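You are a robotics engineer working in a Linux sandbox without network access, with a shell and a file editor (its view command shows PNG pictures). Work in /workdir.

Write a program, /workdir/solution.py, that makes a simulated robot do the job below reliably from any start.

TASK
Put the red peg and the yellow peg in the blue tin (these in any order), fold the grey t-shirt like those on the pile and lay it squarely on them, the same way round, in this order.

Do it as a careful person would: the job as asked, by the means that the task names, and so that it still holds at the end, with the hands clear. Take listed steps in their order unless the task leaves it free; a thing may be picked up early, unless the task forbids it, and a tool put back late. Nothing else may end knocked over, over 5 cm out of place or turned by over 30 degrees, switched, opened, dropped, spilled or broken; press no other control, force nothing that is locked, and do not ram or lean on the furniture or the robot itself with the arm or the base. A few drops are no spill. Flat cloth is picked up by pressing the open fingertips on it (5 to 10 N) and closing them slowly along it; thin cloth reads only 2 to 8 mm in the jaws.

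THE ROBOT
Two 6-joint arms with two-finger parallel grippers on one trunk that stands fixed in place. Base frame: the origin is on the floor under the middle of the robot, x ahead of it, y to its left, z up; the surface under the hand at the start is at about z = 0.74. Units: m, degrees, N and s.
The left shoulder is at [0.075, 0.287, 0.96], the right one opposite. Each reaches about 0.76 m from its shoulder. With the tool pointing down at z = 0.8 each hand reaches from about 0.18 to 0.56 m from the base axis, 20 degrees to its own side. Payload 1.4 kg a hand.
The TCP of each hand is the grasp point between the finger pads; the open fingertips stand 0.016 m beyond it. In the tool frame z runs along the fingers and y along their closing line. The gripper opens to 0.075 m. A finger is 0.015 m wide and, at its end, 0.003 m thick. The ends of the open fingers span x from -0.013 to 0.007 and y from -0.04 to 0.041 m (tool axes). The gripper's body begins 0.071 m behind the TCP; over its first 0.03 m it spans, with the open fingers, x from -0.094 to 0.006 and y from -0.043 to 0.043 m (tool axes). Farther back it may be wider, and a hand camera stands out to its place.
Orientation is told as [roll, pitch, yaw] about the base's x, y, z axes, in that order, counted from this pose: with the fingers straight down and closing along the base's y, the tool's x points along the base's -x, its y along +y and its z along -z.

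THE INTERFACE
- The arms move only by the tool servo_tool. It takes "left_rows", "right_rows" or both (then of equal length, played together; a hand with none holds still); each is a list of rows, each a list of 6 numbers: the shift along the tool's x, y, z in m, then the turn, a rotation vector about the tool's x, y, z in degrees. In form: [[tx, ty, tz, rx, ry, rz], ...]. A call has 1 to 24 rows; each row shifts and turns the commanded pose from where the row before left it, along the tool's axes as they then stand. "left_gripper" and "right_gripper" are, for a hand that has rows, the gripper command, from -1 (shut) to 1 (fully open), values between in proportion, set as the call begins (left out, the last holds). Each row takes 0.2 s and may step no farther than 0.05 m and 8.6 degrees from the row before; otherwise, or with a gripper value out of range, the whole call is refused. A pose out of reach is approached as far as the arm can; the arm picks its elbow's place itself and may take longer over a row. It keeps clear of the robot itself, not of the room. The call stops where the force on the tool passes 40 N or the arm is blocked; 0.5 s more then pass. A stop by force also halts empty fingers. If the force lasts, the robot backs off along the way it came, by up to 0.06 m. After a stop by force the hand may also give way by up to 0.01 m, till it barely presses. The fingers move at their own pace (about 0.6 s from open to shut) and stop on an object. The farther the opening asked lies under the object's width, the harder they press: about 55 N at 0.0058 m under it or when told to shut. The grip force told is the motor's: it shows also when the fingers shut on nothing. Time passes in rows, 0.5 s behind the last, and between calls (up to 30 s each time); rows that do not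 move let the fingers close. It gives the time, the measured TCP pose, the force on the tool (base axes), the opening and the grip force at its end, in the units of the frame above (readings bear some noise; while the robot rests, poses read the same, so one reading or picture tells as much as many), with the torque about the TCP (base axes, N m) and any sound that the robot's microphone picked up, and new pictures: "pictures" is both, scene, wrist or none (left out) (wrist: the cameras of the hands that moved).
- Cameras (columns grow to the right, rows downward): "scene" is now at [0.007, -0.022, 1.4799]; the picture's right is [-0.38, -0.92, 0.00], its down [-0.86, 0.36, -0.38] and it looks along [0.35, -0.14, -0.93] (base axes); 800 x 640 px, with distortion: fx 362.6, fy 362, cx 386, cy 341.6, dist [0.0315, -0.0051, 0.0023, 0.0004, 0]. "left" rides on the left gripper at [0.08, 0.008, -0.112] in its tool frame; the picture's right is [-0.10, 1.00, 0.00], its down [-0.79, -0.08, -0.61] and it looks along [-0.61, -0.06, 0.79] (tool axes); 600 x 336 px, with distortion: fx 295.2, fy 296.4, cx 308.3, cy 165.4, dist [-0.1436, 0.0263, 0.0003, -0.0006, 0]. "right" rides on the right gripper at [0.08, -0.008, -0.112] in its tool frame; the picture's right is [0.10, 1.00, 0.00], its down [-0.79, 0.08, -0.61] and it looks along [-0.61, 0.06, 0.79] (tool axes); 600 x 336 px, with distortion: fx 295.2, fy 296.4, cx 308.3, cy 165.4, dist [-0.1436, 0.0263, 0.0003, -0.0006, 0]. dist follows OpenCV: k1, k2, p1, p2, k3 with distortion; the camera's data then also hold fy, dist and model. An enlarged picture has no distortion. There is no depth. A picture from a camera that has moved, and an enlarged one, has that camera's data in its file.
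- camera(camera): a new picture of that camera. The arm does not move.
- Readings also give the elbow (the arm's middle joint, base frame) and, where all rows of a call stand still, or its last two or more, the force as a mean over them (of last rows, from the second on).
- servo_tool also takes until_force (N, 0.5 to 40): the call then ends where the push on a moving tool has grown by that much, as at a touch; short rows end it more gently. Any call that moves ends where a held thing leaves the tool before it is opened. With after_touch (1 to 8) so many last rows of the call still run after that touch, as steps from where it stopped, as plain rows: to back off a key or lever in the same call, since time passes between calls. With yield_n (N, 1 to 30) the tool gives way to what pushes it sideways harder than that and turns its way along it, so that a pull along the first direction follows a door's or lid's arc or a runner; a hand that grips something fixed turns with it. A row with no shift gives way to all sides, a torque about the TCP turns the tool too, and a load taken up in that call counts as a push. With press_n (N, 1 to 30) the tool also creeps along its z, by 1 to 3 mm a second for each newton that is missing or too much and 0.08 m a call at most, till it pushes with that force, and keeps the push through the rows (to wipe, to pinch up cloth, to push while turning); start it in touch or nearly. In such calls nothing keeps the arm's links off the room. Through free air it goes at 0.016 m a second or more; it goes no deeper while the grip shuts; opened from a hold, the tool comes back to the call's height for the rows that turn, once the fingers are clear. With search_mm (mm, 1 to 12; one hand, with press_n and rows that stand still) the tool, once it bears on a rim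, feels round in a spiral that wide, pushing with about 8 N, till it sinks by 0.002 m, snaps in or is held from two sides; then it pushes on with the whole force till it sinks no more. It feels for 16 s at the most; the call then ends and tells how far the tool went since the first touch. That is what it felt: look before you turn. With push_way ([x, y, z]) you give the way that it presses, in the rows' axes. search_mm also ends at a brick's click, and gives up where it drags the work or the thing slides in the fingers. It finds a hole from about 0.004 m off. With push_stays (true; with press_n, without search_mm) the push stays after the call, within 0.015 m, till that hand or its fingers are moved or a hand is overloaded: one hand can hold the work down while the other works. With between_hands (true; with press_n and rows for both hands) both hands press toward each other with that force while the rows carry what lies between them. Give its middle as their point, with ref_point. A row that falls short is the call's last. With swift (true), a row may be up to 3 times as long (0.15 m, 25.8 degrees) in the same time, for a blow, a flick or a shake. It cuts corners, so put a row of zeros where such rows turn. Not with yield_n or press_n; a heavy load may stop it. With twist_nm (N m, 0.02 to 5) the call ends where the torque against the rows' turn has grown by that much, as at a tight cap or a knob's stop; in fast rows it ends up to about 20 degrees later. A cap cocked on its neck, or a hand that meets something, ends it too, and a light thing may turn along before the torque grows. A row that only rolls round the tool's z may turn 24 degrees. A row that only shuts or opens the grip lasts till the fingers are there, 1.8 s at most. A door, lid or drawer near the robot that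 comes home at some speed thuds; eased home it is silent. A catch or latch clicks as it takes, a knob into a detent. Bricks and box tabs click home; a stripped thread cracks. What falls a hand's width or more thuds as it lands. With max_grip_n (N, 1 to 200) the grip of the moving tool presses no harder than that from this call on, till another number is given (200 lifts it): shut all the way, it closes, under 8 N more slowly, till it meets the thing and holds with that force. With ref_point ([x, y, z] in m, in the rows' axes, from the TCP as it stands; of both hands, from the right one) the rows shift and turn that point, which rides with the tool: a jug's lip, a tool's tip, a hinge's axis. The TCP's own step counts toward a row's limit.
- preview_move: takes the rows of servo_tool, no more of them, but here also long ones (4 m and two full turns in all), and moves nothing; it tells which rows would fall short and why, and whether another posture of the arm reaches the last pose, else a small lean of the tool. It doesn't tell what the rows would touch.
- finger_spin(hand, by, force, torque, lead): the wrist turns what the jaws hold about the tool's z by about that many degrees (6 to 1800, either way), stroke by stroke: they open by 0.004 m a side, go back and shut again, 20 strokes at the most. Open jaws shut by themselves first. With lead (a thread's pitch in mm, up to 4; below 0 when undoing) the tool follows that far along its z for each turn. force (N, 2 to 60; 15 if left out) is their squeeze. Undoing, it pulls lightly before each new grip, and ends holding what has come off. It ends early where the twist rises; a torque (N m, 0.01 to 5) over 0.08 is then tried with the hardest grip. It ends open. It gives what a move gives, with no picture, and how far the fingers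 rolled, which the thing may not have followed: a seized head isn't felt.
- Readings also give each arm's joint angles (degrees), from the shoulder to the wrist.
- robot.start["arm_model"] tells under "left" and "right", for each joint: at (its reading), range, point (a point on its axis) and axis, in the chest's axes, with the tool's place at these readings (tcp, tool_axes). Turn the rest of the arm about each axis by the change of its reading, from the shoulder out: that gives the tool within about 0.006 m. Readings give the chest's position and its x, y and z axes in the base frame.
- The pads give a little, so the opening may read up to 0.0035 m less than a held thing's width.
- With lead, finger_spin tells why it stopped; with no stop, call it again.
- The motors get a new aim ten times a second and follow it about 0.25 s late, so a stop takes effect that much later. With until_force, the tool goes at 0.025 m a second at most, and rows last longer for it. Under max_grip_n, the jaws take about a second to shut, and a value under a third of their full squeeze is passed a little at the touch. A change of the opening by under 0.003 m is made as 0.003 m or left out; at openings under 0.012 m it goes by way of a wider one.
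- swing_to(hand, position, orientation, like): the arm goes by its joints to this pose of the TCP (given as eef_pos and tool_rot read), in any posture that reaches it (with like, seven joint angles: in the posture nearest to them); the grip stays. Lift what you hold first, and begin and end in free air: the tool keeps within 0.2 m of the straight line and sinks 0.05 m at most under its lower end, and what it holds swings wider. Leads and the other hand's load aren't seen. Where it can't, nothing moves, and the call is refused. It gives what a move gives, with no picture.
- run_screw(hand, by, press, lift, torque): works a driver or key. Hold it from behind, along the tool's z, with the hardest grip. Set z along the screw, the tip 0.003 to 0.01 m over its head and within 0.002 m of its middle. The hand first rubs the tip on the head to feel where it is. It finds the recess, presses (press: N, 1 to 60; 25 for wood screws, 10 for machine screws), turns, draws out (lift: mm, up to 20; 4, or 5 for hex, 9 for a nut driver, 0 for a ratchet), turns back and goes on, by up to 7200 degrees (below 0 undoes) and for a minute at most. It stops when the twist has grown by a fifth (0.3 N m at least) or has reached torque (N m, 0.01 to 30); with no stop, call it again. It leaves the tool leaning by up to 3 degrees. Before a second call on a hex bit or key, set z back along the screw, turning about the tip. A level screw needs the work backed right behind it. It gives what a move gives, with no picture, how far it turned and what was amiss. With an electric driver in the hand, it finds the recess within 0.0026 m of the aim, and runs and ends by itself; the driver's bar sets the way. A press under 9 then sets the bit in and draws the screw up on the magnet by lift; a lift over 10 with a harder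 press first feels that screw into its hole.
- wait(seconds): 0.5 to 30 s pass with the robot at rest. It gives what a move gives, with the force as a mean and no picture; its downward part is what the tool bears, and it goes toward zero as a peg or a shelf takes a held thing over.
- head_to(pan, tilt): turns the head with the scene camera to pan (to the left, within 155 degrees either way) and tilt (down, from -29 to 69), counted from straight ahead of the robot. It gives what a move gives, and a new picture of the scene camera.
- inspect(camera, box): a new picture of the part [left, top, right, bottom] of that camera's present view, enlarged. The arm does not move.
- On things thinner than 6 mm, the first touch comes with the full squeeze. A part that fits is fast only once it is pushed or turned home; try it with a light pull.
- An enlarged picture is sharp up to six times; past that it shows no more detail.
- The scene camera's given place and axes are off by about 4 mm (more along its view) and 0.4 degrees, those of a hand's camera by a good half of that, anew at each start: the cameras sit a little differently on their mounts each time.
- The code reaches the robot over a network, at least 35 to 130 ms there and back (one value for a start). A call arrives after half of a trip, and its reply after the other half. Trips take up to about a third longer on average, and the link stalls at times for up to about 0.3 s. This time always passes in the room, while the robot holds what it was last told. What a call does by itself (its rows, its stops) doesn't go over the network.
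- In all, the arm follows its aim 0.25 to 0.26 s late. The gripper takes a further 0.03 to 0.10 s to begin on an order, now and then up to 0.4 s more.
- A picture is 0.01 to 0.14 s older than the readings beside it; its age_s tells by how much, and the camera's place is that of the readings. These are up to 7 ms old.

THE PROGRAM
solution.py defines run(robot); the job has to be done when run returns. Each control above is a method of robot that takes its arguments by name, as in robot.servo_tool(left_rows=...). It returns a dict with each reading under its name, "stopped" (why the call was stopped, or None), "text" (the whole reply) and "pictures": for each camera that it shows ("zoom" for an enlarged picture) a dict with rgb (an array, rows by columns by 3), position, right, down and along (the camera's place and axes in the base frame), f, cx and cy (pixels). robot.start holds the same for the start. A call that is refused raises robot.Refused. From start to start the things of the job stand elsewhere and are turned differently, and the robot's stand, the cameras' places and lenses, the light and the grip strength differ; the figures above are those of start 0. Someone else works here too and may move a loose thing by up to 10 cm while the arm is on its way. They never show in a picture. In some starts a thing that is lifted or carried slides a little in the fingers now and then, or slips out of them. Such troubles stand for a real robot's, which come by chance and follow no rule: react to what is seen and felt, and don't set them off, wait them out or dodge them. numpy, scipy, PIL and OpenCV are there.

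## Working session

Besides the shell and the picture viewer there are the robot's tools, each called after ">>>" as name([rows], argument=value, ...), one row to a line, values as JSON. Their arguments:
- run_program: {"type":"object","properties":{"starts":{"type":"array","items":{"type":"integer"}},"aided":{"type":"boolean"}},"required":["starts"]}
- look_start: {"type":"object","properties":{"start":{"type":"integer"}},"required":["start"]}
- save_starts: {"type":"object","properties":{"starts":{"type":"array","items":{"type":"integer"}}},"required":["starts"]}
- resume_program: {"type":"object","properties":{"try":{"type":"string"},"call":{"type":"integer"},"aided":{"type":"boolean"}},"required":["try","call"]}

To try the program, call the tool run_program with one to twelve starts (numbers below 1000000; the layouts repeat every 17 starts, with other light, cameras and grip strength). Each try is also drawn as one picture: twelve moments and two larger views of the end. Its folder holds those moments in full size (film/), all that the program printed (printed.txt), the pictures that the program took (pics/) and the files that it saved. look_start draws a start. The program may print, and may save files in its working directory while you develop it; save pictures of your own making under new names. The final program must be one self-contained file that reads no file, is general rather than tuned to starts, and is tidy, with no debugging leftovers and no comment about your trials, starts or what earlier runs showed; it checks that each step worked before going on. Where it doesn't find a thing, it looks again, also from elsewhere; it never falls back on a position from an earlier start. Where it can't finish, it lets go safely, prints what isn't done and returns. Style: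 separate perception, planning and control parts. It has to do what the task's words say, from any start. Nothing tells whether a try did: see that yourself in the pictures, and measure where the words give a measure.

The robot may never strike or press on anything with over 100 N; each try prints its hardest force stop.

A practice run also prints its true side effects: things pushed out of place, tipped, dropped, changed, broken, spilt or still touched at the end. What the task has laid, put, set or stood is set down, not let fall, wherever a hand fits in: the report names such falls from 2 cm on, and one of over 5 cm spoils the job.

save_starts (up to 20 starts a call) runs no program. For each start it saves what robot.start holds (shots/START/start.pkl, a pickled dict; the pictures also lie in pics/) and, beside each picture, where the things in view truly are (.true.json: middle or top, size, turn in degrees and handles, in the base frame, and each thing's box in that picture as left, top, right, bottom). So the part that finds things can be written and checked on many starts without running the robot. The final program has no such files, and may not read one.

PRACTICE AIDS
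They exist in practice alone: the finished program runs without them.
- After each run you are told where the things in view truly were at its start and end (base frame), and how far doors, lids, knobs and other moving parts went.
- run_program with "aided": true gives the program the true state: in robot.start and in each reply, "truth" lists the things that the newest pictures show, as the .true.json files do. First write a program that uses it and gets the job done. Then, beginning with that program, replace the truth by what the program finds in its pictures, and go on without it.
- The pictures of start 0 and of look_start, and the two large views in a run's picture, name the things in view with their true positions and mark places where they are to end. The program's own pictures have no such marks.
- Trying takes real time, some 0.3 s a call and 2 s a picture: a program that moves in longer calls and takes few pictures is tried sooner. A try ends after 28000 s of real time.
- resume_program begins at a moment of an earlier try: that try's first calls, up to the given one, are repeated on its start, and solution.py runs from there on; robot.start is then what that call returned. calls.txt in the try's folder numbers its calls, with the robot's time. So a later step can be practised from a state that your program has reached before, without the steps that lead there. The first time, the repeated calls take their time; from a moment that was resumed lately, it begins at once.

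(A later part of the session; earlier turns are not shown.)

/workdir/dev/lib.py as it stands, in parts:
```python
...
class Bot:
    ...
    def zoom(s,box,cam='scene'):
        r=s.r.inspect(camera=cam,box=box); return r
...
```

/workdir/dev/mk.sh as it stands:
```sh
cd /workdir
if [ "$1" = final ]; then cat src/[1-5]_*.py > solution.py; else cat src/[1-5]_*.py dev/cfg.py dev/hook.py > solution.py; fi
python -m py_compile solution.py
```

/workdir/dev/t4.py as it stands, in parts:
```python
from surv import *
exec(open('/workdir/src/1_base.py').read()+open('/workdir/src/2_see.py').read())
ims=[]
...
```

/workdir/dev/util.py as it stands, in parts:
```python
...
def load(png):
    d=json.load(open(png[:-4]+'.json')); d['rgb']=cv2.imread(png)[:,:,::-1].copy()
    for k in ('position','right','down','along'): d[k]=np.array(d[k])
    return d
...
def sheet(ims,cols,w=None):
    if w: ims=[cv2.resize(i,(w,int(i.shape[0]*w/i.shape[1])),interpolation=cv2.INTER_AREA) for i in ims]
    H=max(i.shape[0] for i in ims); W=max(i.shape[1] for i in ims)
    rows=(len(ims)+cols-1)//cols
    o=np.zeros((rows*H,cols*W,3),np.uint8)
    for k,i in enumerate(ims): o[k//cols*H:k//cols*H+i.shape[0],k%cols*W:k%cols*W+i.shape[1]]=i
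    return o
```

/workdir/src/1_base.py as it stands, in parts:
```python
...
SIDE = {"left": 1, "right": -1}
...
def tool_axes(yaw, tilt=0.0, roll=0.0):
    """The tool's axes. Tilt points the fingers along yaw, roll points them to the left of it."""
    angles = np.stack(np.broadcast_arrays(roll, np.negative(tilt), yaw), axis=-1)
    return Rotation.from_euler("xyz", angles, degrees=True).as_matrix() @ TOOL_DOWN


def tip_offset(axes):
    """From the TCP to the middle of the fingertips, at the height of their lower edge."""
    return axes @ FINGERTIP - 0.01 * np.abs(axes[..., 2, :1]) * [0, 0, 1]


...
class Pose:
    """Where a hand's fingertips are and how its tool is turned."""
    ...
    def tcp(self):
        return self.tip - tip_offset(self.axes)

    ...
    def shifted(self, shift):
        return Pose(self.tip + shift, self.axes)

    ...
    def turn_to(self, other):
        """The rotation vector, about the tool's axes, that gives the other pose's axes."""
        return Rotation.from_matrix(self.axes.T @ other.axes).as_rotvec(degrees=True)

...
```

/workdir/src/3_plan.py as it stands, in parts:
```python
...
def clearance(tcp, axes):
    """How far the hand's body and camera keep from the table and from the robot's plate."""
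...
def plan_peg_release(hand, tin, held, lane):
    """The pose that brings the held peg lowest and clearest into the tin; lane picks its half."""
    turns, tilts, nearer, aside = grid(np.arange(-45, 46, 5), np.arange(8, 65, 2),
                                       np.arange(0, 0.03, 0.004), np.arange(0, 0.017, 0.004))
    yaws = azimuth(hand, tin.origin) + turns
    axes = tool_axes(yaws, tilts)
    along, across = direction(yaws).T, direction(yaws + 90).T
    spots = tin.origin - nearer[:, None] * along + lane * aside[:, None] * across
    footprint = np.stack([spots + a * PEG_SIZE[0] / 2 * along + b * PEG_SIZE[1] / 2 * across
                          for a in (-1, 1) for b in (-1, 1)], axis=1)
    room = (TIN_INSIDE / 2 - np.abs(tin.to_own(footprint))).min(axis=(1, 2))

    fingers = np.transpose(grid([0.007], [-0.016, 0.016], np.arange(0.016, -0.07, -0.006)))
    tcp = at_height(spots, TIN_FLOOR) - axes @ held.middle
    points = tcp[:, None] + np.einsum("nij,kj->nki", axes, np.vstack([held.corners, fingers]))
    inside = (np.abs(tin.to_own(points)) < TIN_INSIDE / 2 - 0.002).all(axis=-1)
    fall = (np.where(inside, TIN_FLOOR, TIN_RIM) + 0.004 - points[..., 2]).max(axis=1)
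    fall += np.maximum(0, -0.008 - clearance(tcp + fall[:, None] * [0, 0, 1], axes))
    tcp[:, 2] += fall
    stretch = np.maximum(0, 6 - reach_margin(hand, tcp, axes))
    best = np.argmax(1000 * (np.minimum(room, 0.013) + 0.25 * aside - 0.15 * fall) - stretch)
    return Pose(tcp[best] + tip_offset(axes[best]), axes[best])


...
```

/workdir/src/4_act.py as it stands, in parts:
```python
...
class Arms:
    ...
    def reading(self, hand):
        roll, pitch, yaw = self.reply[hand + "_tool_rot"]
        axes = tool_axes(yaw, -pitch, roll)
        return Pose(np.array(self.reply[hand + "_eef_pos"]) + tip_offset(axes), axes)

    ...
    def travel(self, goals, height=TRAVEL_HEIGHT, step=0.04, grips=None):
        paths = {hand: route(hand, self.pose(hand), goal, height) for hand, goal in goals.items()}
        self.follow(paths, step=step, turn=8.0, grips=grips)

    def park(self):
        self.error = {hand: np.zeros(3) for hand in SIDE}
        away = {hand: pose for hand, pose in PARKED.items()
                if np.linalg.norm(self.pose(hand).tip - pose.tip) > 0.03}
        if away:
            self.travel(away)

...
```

```bash
cd /workdir && python - <<'EOF'
import sys; sys.path.insert(0,'dev')
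from util import *
i=cv2.imread('runs/027_start0/film/11_286s.png'); 
a=cv2.resize(i[170:300,220:400],None,fx=5,fy=5,interpolation=cv2.INTER_CUBIC)
b=cv2.imread(sorted(glob.glob('runs/027_start0/pics/*zoom.png'))[-1])
cv2.imwrite('tmp/a.png',sheet([a,b],2))
EOF
ls runs; sed -n 1,80p dev/exp_b.py
```

```text
002_start1
003_start0
004_start0
005_start0
006_start0
007_start0
008_start0
009_start0
010_start0
011_start0
012_start0
013_start0
014_start0
015_start0
016_start0
017_start0
018_start0
019_start0
020_start0
021_start0
022_start0
022_start7
022_start8
023_start3
024_start0
024_start1
024_start2
024_start3
024_start4
024_start5
024_start6
024_start7
024_start8
025_start10
025_start11
025_start12
025_start13
025_start14
025_start15
025_start16
025_start9
026_start0
026_start2
026_start8
027_start0
027_start3
027_start7
027_start8
def run(robot):
    b=Bot(robot)
    b.head(-10,64)
    X,Y=0.25,-0.008
    Rl,Rr=tool(-45,22),tool(15,28)
    sl=np.array([X+0.378,Y-0.268]); hm=np.array([X+0.048,Y-0.176])
    b.move({'right':[at([*sl,0.83],Rr)],'left':[at([0.29,-0.1,0.79],Rl)]},tag='above')
    a=pinch(b,'right',sl,Rr)
    c=pinch(b,'left',hm,Rl,pics=True)
    F=0.1075
    rs,rh=0.255-F,0.163-F
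    def P(h,ang,k=1.0):
        ang=np.radians(ang)
        if h=='right': return [X+0.376,Y-F-rs*np.cos(ang),TABLE+0.005+k*rs*np.sin(ang)]
        return [X+0.05,Y-F-rh*np.cos(ang),TABLE+0.005+k*rh*np.sin(ang)]
    A=(30,60,90,120,150,170)
    b.move({'right':[at(P('right',t,0.9),tool(15+15*t/170,28+15*t/170)) for t in A],
            'left':[at(P('left',t,0.9),slerp(Rl,tool(-10,5,-35),min(1,t/120))) for t in A]},step=0.02,tag='fold',pictures='wrist')
    b.still(['left','right'],1,{'left':gcmd(0.02),'right':gcmd(0.025)},tag='open')
    b.move({h:[(b.pose(h)[0]+[0,0.02,0.01],b.pose(h)[1]),(b.pose(h)[0]+[0,0.02,0.08],b.pose(h)[1])] for h in BASE},step=0.03,tag='up')
    b.move({'left':[([0.33,0.27,0.92],tool(-40,15))],'right':[([0.33,-0.3,0.92],tool(40,15))]},tag='aside')
    b.snap([0.48,-0.0,0.74],0.3)
    S={'left':1,'right':-1}
    Rh={h:tool(-90*S[h],25) for h in S}
    b.move({h:[at([X+0.008,Y+0.075*S[h],0.8],Rh[h])] for h in S},tag='above')
    g={h:pinch(b,h,[X+0.008,Y+0.075*S[h]],Rh[h],w=0.045,z=TABLE+0.004) for h in S}
    b.move({h:[at([x,g[h][1],z],Rh[h]) for x,z in [(0.255,0.79),(0.25,0.9),(0.24,0.975)]] for h in S},grip={h:-1 for h in S},step=0.025,tag='half',pictures='scene')
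    n=shirt(b.last)['neck']; print('neck',n)
    xe=n[0]-0.03; xf=n[0]-0.245
    b.move({h:[at([x,n[1]+0.075*S[h],z],Rh[h]) for x,z in [(xf,0.965),(xf+0.08,0.94),(xf+0.16,0.875),(xe,0.80),(xe,0.765)]] for h in S},step=0.025,tag='half',pictures='both')
    b.still(['left','right'],1,{'left':gcmd(0.03),'right':gcmd(0.03)},tag='open')
    b.move({h:[(b.pose(h)[0]+[0.02,0,0.01],b.pose(h)[1]),(b.pose(h)[0]+[0.02,0,0.08],b.pose(h)[1])] for h in BASE},step=0.03,tag='up')
    b.move({'left':[([0.33,0.33,0.92],tool(-40,15))],'right':[([0.33,-0.3,0.92],tool(40,15))]},tag='aside')
    b.snap([0.42,-0.0,0.74],0.25)
```

View /workdir/tmp/a.png

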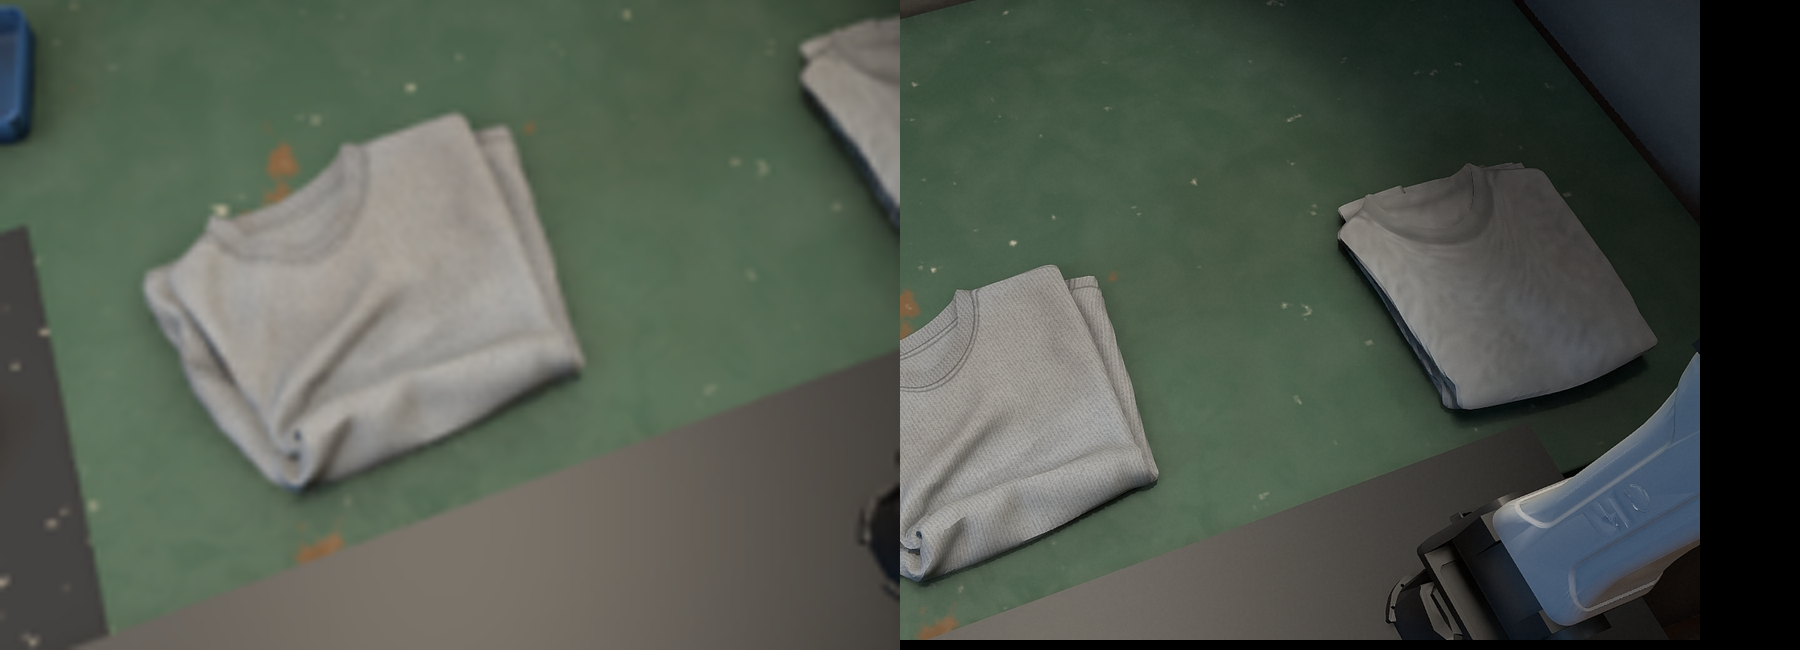

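```bash
cd /workdir && python - <<'EOF'
import sys; sys.path.insert(0,'dev')
from util import *
ims=[]
for r in sorted(glob.glob('runs/0*'))[4:20]:
    fs=sorted(glob.glob(r+'/pics/*zoom.png'))
    if not fs: continue
    i=cv2.imread(fs[-1]); i=cv2.resize(i,(400,int(400*i.shape[0]/i.shape[1])),interpolation=cv2.INTER_AREA)[:400]
    cv2.putText(i,r[5:],(5,22),0,0.7,(0,255,255),2); ims.append(i)
cv2.imwrite('tmp/a.png',sheet(ims,4))
EOF
```

```text
(no output)
```

View /workdir/tmp/a.png

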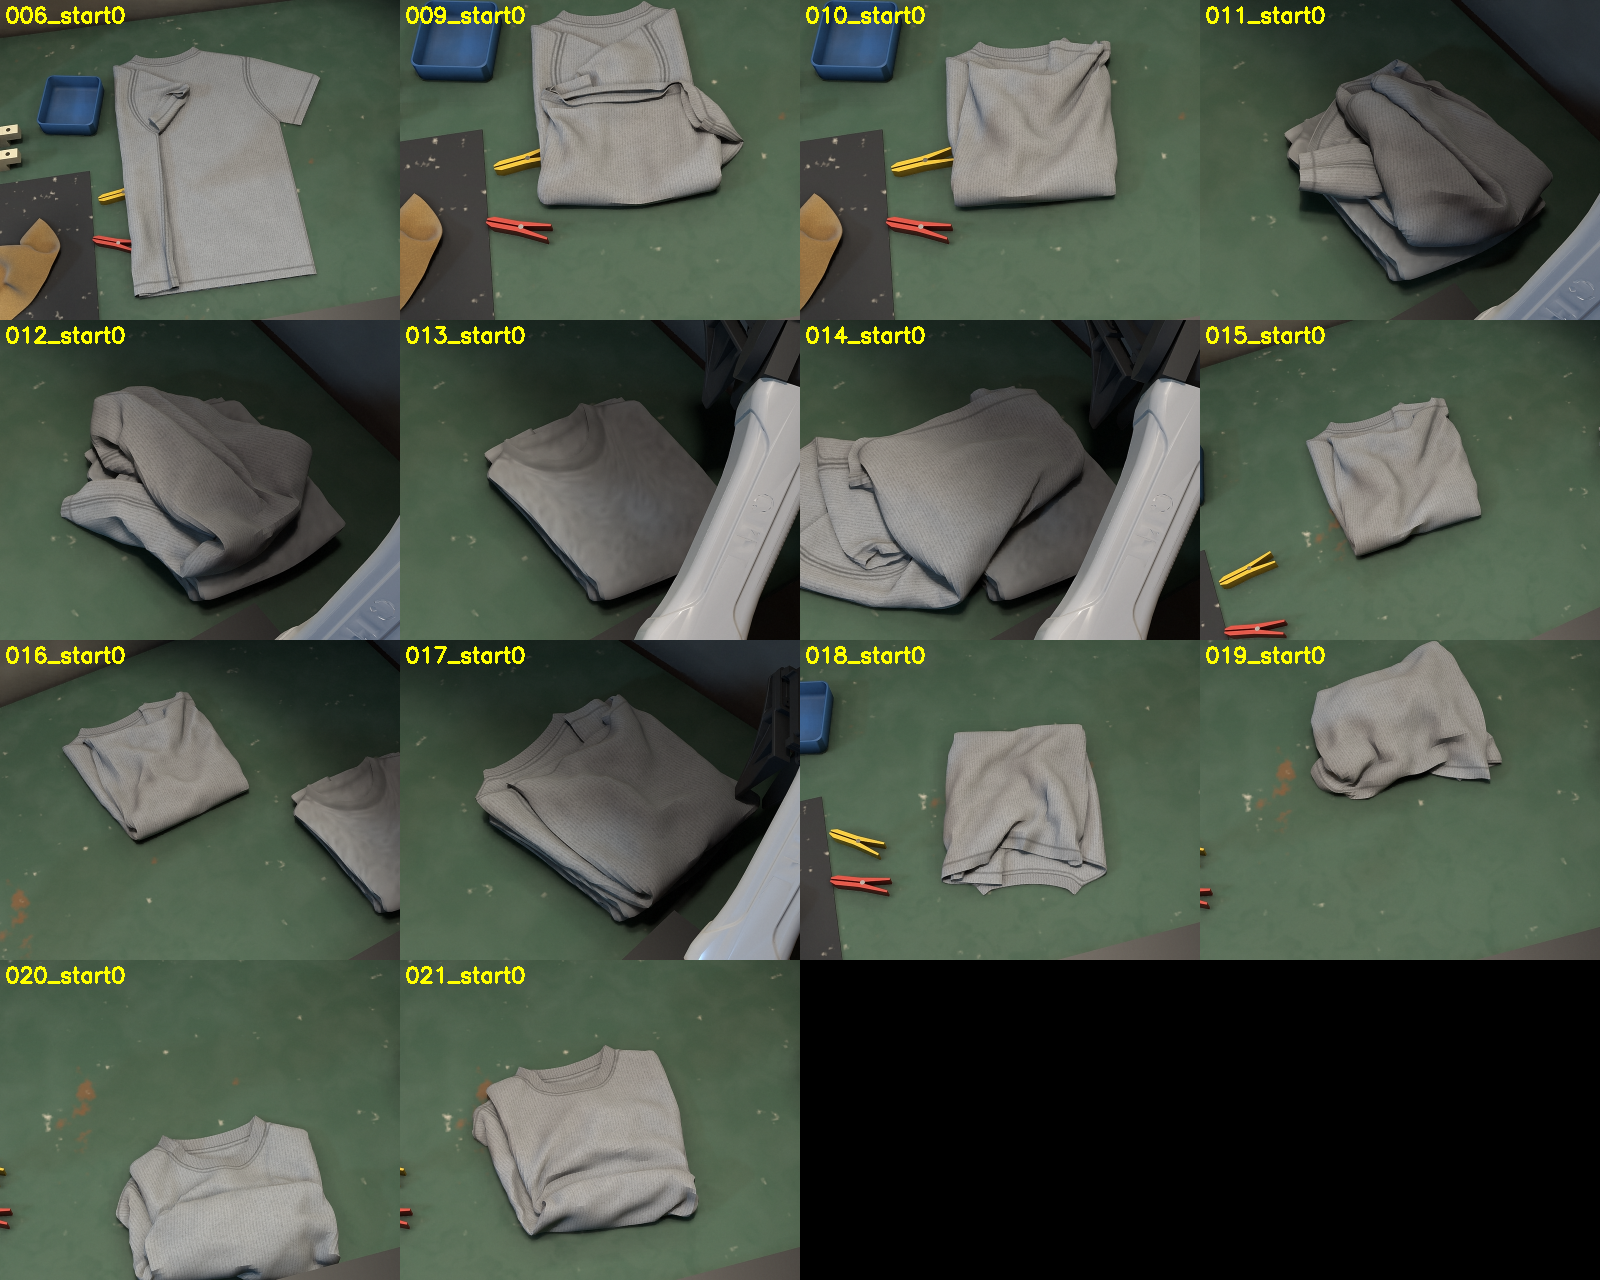

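```bash
cd /workdir && cat > dev/cfg.py <<'EOF'
TRACE=""
WATCH=()
STEPS=()
def SETUP(job):
    import re
    arms=job.arms; arms.park(); rng=np.random.default_rng(0); out=[]
    for hand in SIDE:
        s=SIDE[hand]
        arms.travel({hand:Pose(np.array([0.36,0.0,0.87]),tool_axes(-45*s,10))})
        now=arms.reading(hand)
        for k in range(220):
            yaw=rng.uniform(-150,50)*s; tilt=rng.uniform(-25,45); roll=rng.uniform(-45,15)*s if k%2 else rng.uniform(-10,10)
            a=Pose(np.array([0.36,0.05*s,rng.uniform(0.738,0.78)]),tool_axes(yaw,tilt,roll)); b=a.shifted([-0.24,0,0])
            rows=[np.r_[(q.tcp-p.tcp)@p.axes,p.turn_to(q)].tolist() for p,q in ((now,a),(a,b))]
            try: t=arms.robot.r.preview_move(**{hand+"_rows":rows})["text"]
            except Exception as e: t=str(e)
            out.append((hand,yaw,tilt,roll,a.tip,t))
        arms.park()
    pickle.dump(out,open("map.pkl","wb"))
def FINISH(job): pass
EOF
sh dev/mk.sh
```

```text
(no output)
```

>>> run_program(starts=[0], aided=true)

```text
start 0: the program ran to its end; ended at 69 s after 447 calls; force stops 0; side effects: none; picture: runs/028_start0/film.png
truly, at the start (base frame, m): red peg middle [0.343, 0.074, 0.748], turned -112.0 degrees; peg tin top [0.628, 0.171, 0.744], turned -102.0 degrees; yellow peg middle [0.43, 0.079, 0.748], turned -90.0 degrees; grey t-shirt middle [0.444, -0.18, 0.742], its own corners (two of the hem, then the upper outer ends) [[0.184, -0.362, 0.742], [0.184, 0.002, 0.743], [0.571, 0.095, 0.743], [0.571, -0.455, 0.743]], the middle of its top edge [0.668, -0.18, 0.742], 100% lying open; hessian middle [0.332, 0.334, 0.759], its own corners [[0.314, 0.443, 0.743], [0.346, 0.346, 0.743], [0.417, 0.236, 0.743], [0.229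, 0.319, 0.743]], 35% lying open; folded grey t-shirt middle [0.317, -0.538, 0.771], turned -91.0 degrees
truly, at the end (base frame, m): red peg middle [0.343, 0.074, 0.748], turned -112.0 degrees; peg tin top [0.628, 0.171, 0.744], turned -102.0 degrees; yellow peg middle [0.43, 0.079, 0.748], turned -90.0 degrees; grey t-shirt middle [0.444, -0.18, 0.742], its own corners (two of the hem, then the upper outer ends) [[0.184, -0.362, 0.742], [0.184, 0.002, 0.743], [0.571, 0.095, 0.743], [0.571, -0.455, 0.743]], the middle of its top edge [0.668, -0.18, 0.742], 100% lying open; hessian middle [0.332, 0.334, 0.759], its own corners [[0.314, 0.443, 0.743], [0.346, 0.346, 0.743], [0.417, 0.236, 0.743], [0.229, 0.319, 0.743]], 35% lying open; folded grey t-shirt middle [0.317, -0.538, 0.771], turned -91.0 degrees; folded grey t-shirt middle [0.326, -0.547, 0.75], turned -93.0 degrees; short fence middle [0.53, 0.37, 0.758], turned -90.0 degrees; long fence middle [0.495, 0.635, 0.759], turned -90.0 degrees; short fence middle [0.58, 0.37, 0.758], turned -90.0 degrees; long fence middle [0.545, 0.635, 0.758], turned -90.0 degrees
```

```bash
cd /workdir && python - <<'EOF'
import pickle,glob
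o=pickle.load(open(sorted(glob.glob('runs/*'))[-1]+'/map.pkl','rb'))
for r in o[:6]: print(r[:5], r[5][:500])
EOF
```

```text
('left', -22.60766253570914, -6.114930036529078, -9.180529521276107, array([0.36      , 0.05      , 0.73869416])) left hand would fall short: row 2 (row 2: the arm would meet the robot's body; short by 0.063 m and 0.0 degrees; no clear posture reaches the last pose from here)
('left', 12.654047840054488, 38.89289040944052, -8.601853453969206, array([0.36      , 0.05      , 0.76863886])) left hand would fall short: row 2 (row 2: the arm would meet the robot's body; short by 0.211 m and 0.0 degrees; no clear posture reaches the last pose from here)
('left', -41.27500170691543, 40.45506966514378, 6.317071082430644, array([0.36      , 0.05      , 0.73811502])) left hand would fall short: row 2 (row 2: the arm would meet the robot's body; short by 0.183 m and 0.0 degrees; no clear posture reaches the last pose from here)
('left', 21.480855317513857, -22.649009728617497, -1.2206732142033587, array([0.36      , 0.05      , 0.74537754])) left hand would fall short: row 2 (row 2: the arm would meet the robot's body; short by 0.056 m and 0.0 degrees; no clear posture reaches the last pose from here)
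('left', 22.635784469977324, 12.902285417436417, -4.005762189252304, array([0.36      , 0.05      , 0.75575286])) left hand would fall short: row 2 (row 2: the arm would meet the robot's body; short by 0.162 m and 0.0 degrees; no clear posture reaches the last pose from here)
('left', -144.3360657709074, -16.300170645030526, -4.762535118382182, array([0.36      , 0.05      , 0.76518196])) left hand would fall short: row 2 (row 2: the arm would meet the robot's body; short by 0.164 m and 0.0 degrees; no clear posture reaches the last pose from here)
```

```bash
cd /workdir && cat > dev/fitmap.py <<'EOF'
import pickle,glob,re,sys,numpy as np
sys.path.insert(0,'/workdir')
exec(open('src/1_base.py').read()); exec(open('src/3_plan.py').read())
o=pickle.load(open('runs/028_start0/map.pkl','rb'))
D=[]
from collections import Counter
print(Counter(re.sub(r'[0-9.]+','',r[5])[:110] for r in o))
for hand,yaw,tilt,roll,tip,t in o:
    m=re.match(r"\w+ hand would fall short: row 2 \(row 2: the arm would meet the robot's body; short by ([0-9.]+) m and 0.0",t)
    if m: D.append((SIDE[hand],yaw,tilt,roll,tip[2],0.12+float(m.group(1))))
D=np.array(D); print(len(D))
A=tool_axes(D[:,1],D[:,2],D[:,3]); tip=np.c_[D[:,5],0*D[:,5],D[:,4]]; tcp=tip-tip_offset(A)
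c=clearance(tcp,A); print('old clearance at the boundary',np.percentile(c,[0,5,25,50,75,95,100]).round(3))
def gap(P):
    dx=P[...,0]-0.165; dz=P[...,2]-0.82
    return np.where((dx>0)&(dz>0),np.hypot(dx,dz),np.maximum(dx,dz))
def cl(p):
    p=p.reshape(-1,4); pts=np.vstack([p[:,:3],p[:,:3]*[1,-1,1]]); r=np.r_[p[:,3],p[:,3]]
    P=tcp[:,None]+np.einsum('nij,kj->nki',A,pts)
    return (gap(P)-r).min(1)
p0=np.array([[0.08,0.01,-0.112,0.035],[-0.09,0.04,-0.08,0.015],[0,0.04,-0.08,0.015],[0,0.04,0,0.01]])
rng=np.random.default_rng(0); best=None
for k in range(30):
    q=p0+rng.normal(0,0.012,p0.shape)*(k>0)
    r=least_squares(lambda p:np.r_[cl(p),0.02*(p-p0.ravel())],q.ravel(),loss='soft_l1',f_scale=0.003)
    if best is None or r.cost<best.cost: best=r
print(best.x.reshape(-1,4).round(3)); e=cl(best.x); print(np.percentile(e,[0,5,25,50,75,95,100]).round(4))
np.set_printoptions(precision=3,suppress=True)
for i in np.argsort(-np.abs(e))[:10]: print(D[i],round(e[i],3))
EOF
python dev/fitmap.py
```

```text
Counter({"left hand would fall short: row  (row : the arm would meet the robot's body; short by  m and  degrees; no clea": 214, "right hand would fall short: row  (row : the arm would meet the robot's body; short by  m and  degrees; no cle": 202, 'right hand would fall short: row ,  (row : joint  at its end ( is at the shoulder); short by  m and  degrees; ': 18, 'left hand would fall short: row ,  (row : joint  at its end ( is at the shoulder); short by  m and  degrees; n': 6})
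416
old clearance at the boundary [-0.028 -0.018 -0.008  0.001  0.013  0.032  0.05 ]
[[ 0.075 -0.    -0.096  0.035]
 [-0.071  0.027 -0.047  0.04 ]
 [ 0.002  0.054 -0.047  0.007]
 [-0.022  0.031 -0.032  0.033]]
[-0.022  -0.0112 -0.0027 -0.0002  0.0027  0.008   0.0172]
[-1.    26.685 40.503 41.304  0.761  0.246] -0.022
[  1.    -48.805  32.086 -31.976   0.741   0.211] -0.021
[-1.    40.561 31.023 30.109  0.75   0.232] -0.02
[ -1.     39.454 -12.132  40.545   0.777   0.186] 0.017
[  1.    -61.925  41.821  -0.002   0.756   0.245] -0.017
[-1.    58.193 29.634  2.653  0.754  0.243] -0.017
[-1.    55.282 26.475 15.65   0.743  0.225] -0.017
[  1.    -59.295  34.63   -5.988   0.75    0.238] -0.016
[-1.    60.346 42.868 -3.461  0.763  0.255] -0.016
[  1.    -59.932  30.743  -5.387   0.74    0.237] -0.015
```

```bash
cd /workdir && cat >> dev/fitmap.py <<'EOF'
print(np.sort(D[:,5])[100:160])
def cl2(p):
    ex,ez=p[:2]; p=p[2:].reshape(-1,4); 
    pts=p[None,:,:3]*np.c_[np.ones(len(D)),D[:,0]*0+1,np.ones(len(D))][:,None]; 
    pts=np.concatenate([pts,pts*[1,-1,1]],1); r=np.r_[p[:,3],p[:,3]]
    P=tcp[:,None]+np.einsum('nij,nkj->nki',A,pts)
    dx=P[...,0]-ex; dz=P[...,2]-ez
    return (np.where((dx>0)&(dz>0),np.hypot(dx,dz),np.maximum(dx,dz))-r).min(1)
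p0=np.array([[0.08,0.01,-0.112,0.03],[0.05,0.02,-0.07,0.02],[-0.09,0.04,-0.08,0.015],[0,0.04,-0.08,0.015],[0,0.04,0,0.01],[-0.04,0.04,-0.04,0.01],[0.0,0.05,-0.13,0.02]])
best=None
for k in range(40):
    q=np.r_[0.165,0.82,(p0+rng.normal(0,0.012,p0.shape)*(k>0)).ravel()]
    r=least_squares(lambda p:np.r_[cl2(p),0.02*(p-np.r_[0.165,0.82,p0.ravel()])],q,loss='soft_l1',f_scale=0.003,max_nfev=60)
    if best is None or r.cost<best.cost: best=r
print(best.x[:2],best.x[2:].reshape(-1,4).round(3)); e=cl2(best.x); print(np.percentile(e,[0,5,25,50,75,95,100]).round(4))
for i in np.argsort(-np.abs(e))[:10]: print(D[i],round(e[i],3))
EOF
python dev/fitmap.py | tail -32
```

```text
[  1.    -48.805  32.086 -31.976   0.741   0.211] -0.021
[-1.    40.561 31.023 30.109  0.75   0.232] -0.02
[ -1.     39.454 -12.132  40.545   0.777   0.186] 0.017
[  1.    -61.925  41.821  -0.002   0.756   0.245] -0.017
[-1.    58.193 29.634  2.653  0.754  0.243] -0.017
[-1.    55.282 26.475 15.65   0.743  0.225] -0.017
[  1.    -59.295  34.63   -5.988   0.75    0.238] -0.016
[-1.    60.346 42.868 -3.461  0.763  0.255] -0.016
[  1.    -59.932  30.743  -5.387   0.74    0.237] -0.015
[0.201 0.202 0.202 0.202 0.203 0.203 0.203 0.203 0.204 0.205 0.206 0.206
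 0.207 0.207 0.208 0.208 0.208 0.208 0.208 0.209 0.209 0.209 0.209 0.209
 0.21  0.211 0.211 0.211 0.211 0.212 0.212 0.212 0.212 0.212 0.213 0.213
 0.214 0.214 0.215 0.215 0.215 0.216 0.216 0.216 0.216 0.216 0.216 0.217
 0.217 0.218 0.218 0.218 0.219 0.219 0.219 0.219 0.219 0.219 0.22  0.22 ]
[0.158 0.885] [[ 0.116  0.014 -0.133 -0.013]
 [ 0.1    0.016 -0.125 -0.007]
 [-0.099  0.073 -0.061 -0.006]
 [-0.     0.029 -0.065  0.012]
 [-0.011  0.033 -0.005  0.022]
 [-0.071  0.069 -0.055 -0.004]
 [ 0.008  0.065 -0.059  0.002]]
[-0.012 -0.004 -0.001 -0.     0.001  0.004  0.012]
[ -1.      0.364 -21.476  28.868   0.753   0.159] -0.012
[ -1.    -47.693  24.123  -9.401   0.739   0.263] 0.012
[ -1.     39.454 -12.132  40.545   0.777   0.186] 0.011
[ -1.    -46.332  27.956   1.884   0.761   0.29 ] 0.011
[-1.    26.685 40.503 41.304  0.761  0.246] -0.011
[ -1.    134.961 -23.217  -5.694   0.744   0.28 ] -0.01
[ -1.    -43.801  36.111  -7.451   0.758   0.284] 0.01
[ -1.    -22.247 -24.15   -6.117   0.779   0.185] 0.01
[  1.     -0.355 -18.932 -19.449   0.755   0.16 ] -0.009
[  1.      1.8   -19.723 -22.231   0.752   0.162] -0.009
```

```bash
cd /workdir && sed -i '/^p0=np.array(\[\[0.08,0.01,-0.112,0.035/,$d' dev/fitmap.py && cat >> dev/fitmap.py <<'EOF'
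np.set_printoptions(precision=3,suppress=True)
def cl3(p):
    ex,ez=0.165,p[0]; pts=p[1:].reshape(-1,3); pts=np.vstack([pts,pts*[1,-1,1]])
    P=tcp[:,None]+np.einsum('nij,kj->nki',A,pts)
    return np.maximum(P[...,0]-ex,P[...,2]-ez).min(1)
rng=np.random.default_rng(0)
p0=np.array([[0.1,0.02,-0.125],[0.05,0.02,-0.07],[-0.095,0.07,-0.058],[0.008,0.065,-0.059],[0,0.045,0]])
best=None
for k in range(60):
    q=np.r_[0.88+rng.normal(0,0.02),(p0+rng.normal(0,0.01,p0.shape)*(k>0)).ravel()]
    r=least_squares(lambda p:np.r_[cl3(p),0.02*(p-np.r_[0.88,p0.ravel()])],q,loss='soft_l1',f_scale=0.003,max_nfev=60)
    if best is None or r.cost<best.cost: best=r
print(best.x[:1],best.x[1:].reshape(-1,3).round(3)); e=cl3(best.x); print(np.percentile(e,[0,5,25,50,75,95,100]).round(4))
for i in np.argsort(-e)[:5]: print(D[i],round(e[i],3))
for ez in (0.85,0.87,0.9,0.95,1.2):
    r=least_squares(lambda p:np.r_[cl3(np.r_[ez,p]),0.02*(p-p0.ravel())],best.x[1:],loss='soft_l1',f_scale=0.003); print(ez,r.cost*1e4)
EOF
python dev/fitmap.py | tail -17
```

```text
old clearance at the boundary [-0.028 -0.018 -0.008  0.001  0.013  0.032  0.05 ]
[0.877] [[ 0.097  0.005 -0.128]
 [-0.092  0.061 -0.061]
 [-0.065  0.059 -0.054]
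 [ 0.005  0.061 -0.059]
 [-0.002  0.041  0.01 ]]
[-0.012 -0.004 -0.002 -0.     0.002  0.005  0.011]
[ -1.    -47.693  24.123  -9.401   0.739   0.263] 0.011
[ -1.    -46.332  27.956   1.884   0.761   0.29 ] 0.011
[ -1.    -43.801  36.111  -7.451   0.758   0.284] 0.01
[  1.    -10.769  -2.041 -34.475   0.766   0.229] 0.009
[ -1.    -32.152  32.934  -6.311   0.742   0.305] 0.009
0.85 19.03363129532711
0.87 12.603858696061685
0.9 17.6036836027245
0.95 44.37217338592934
1.2 102.85966610058468
```

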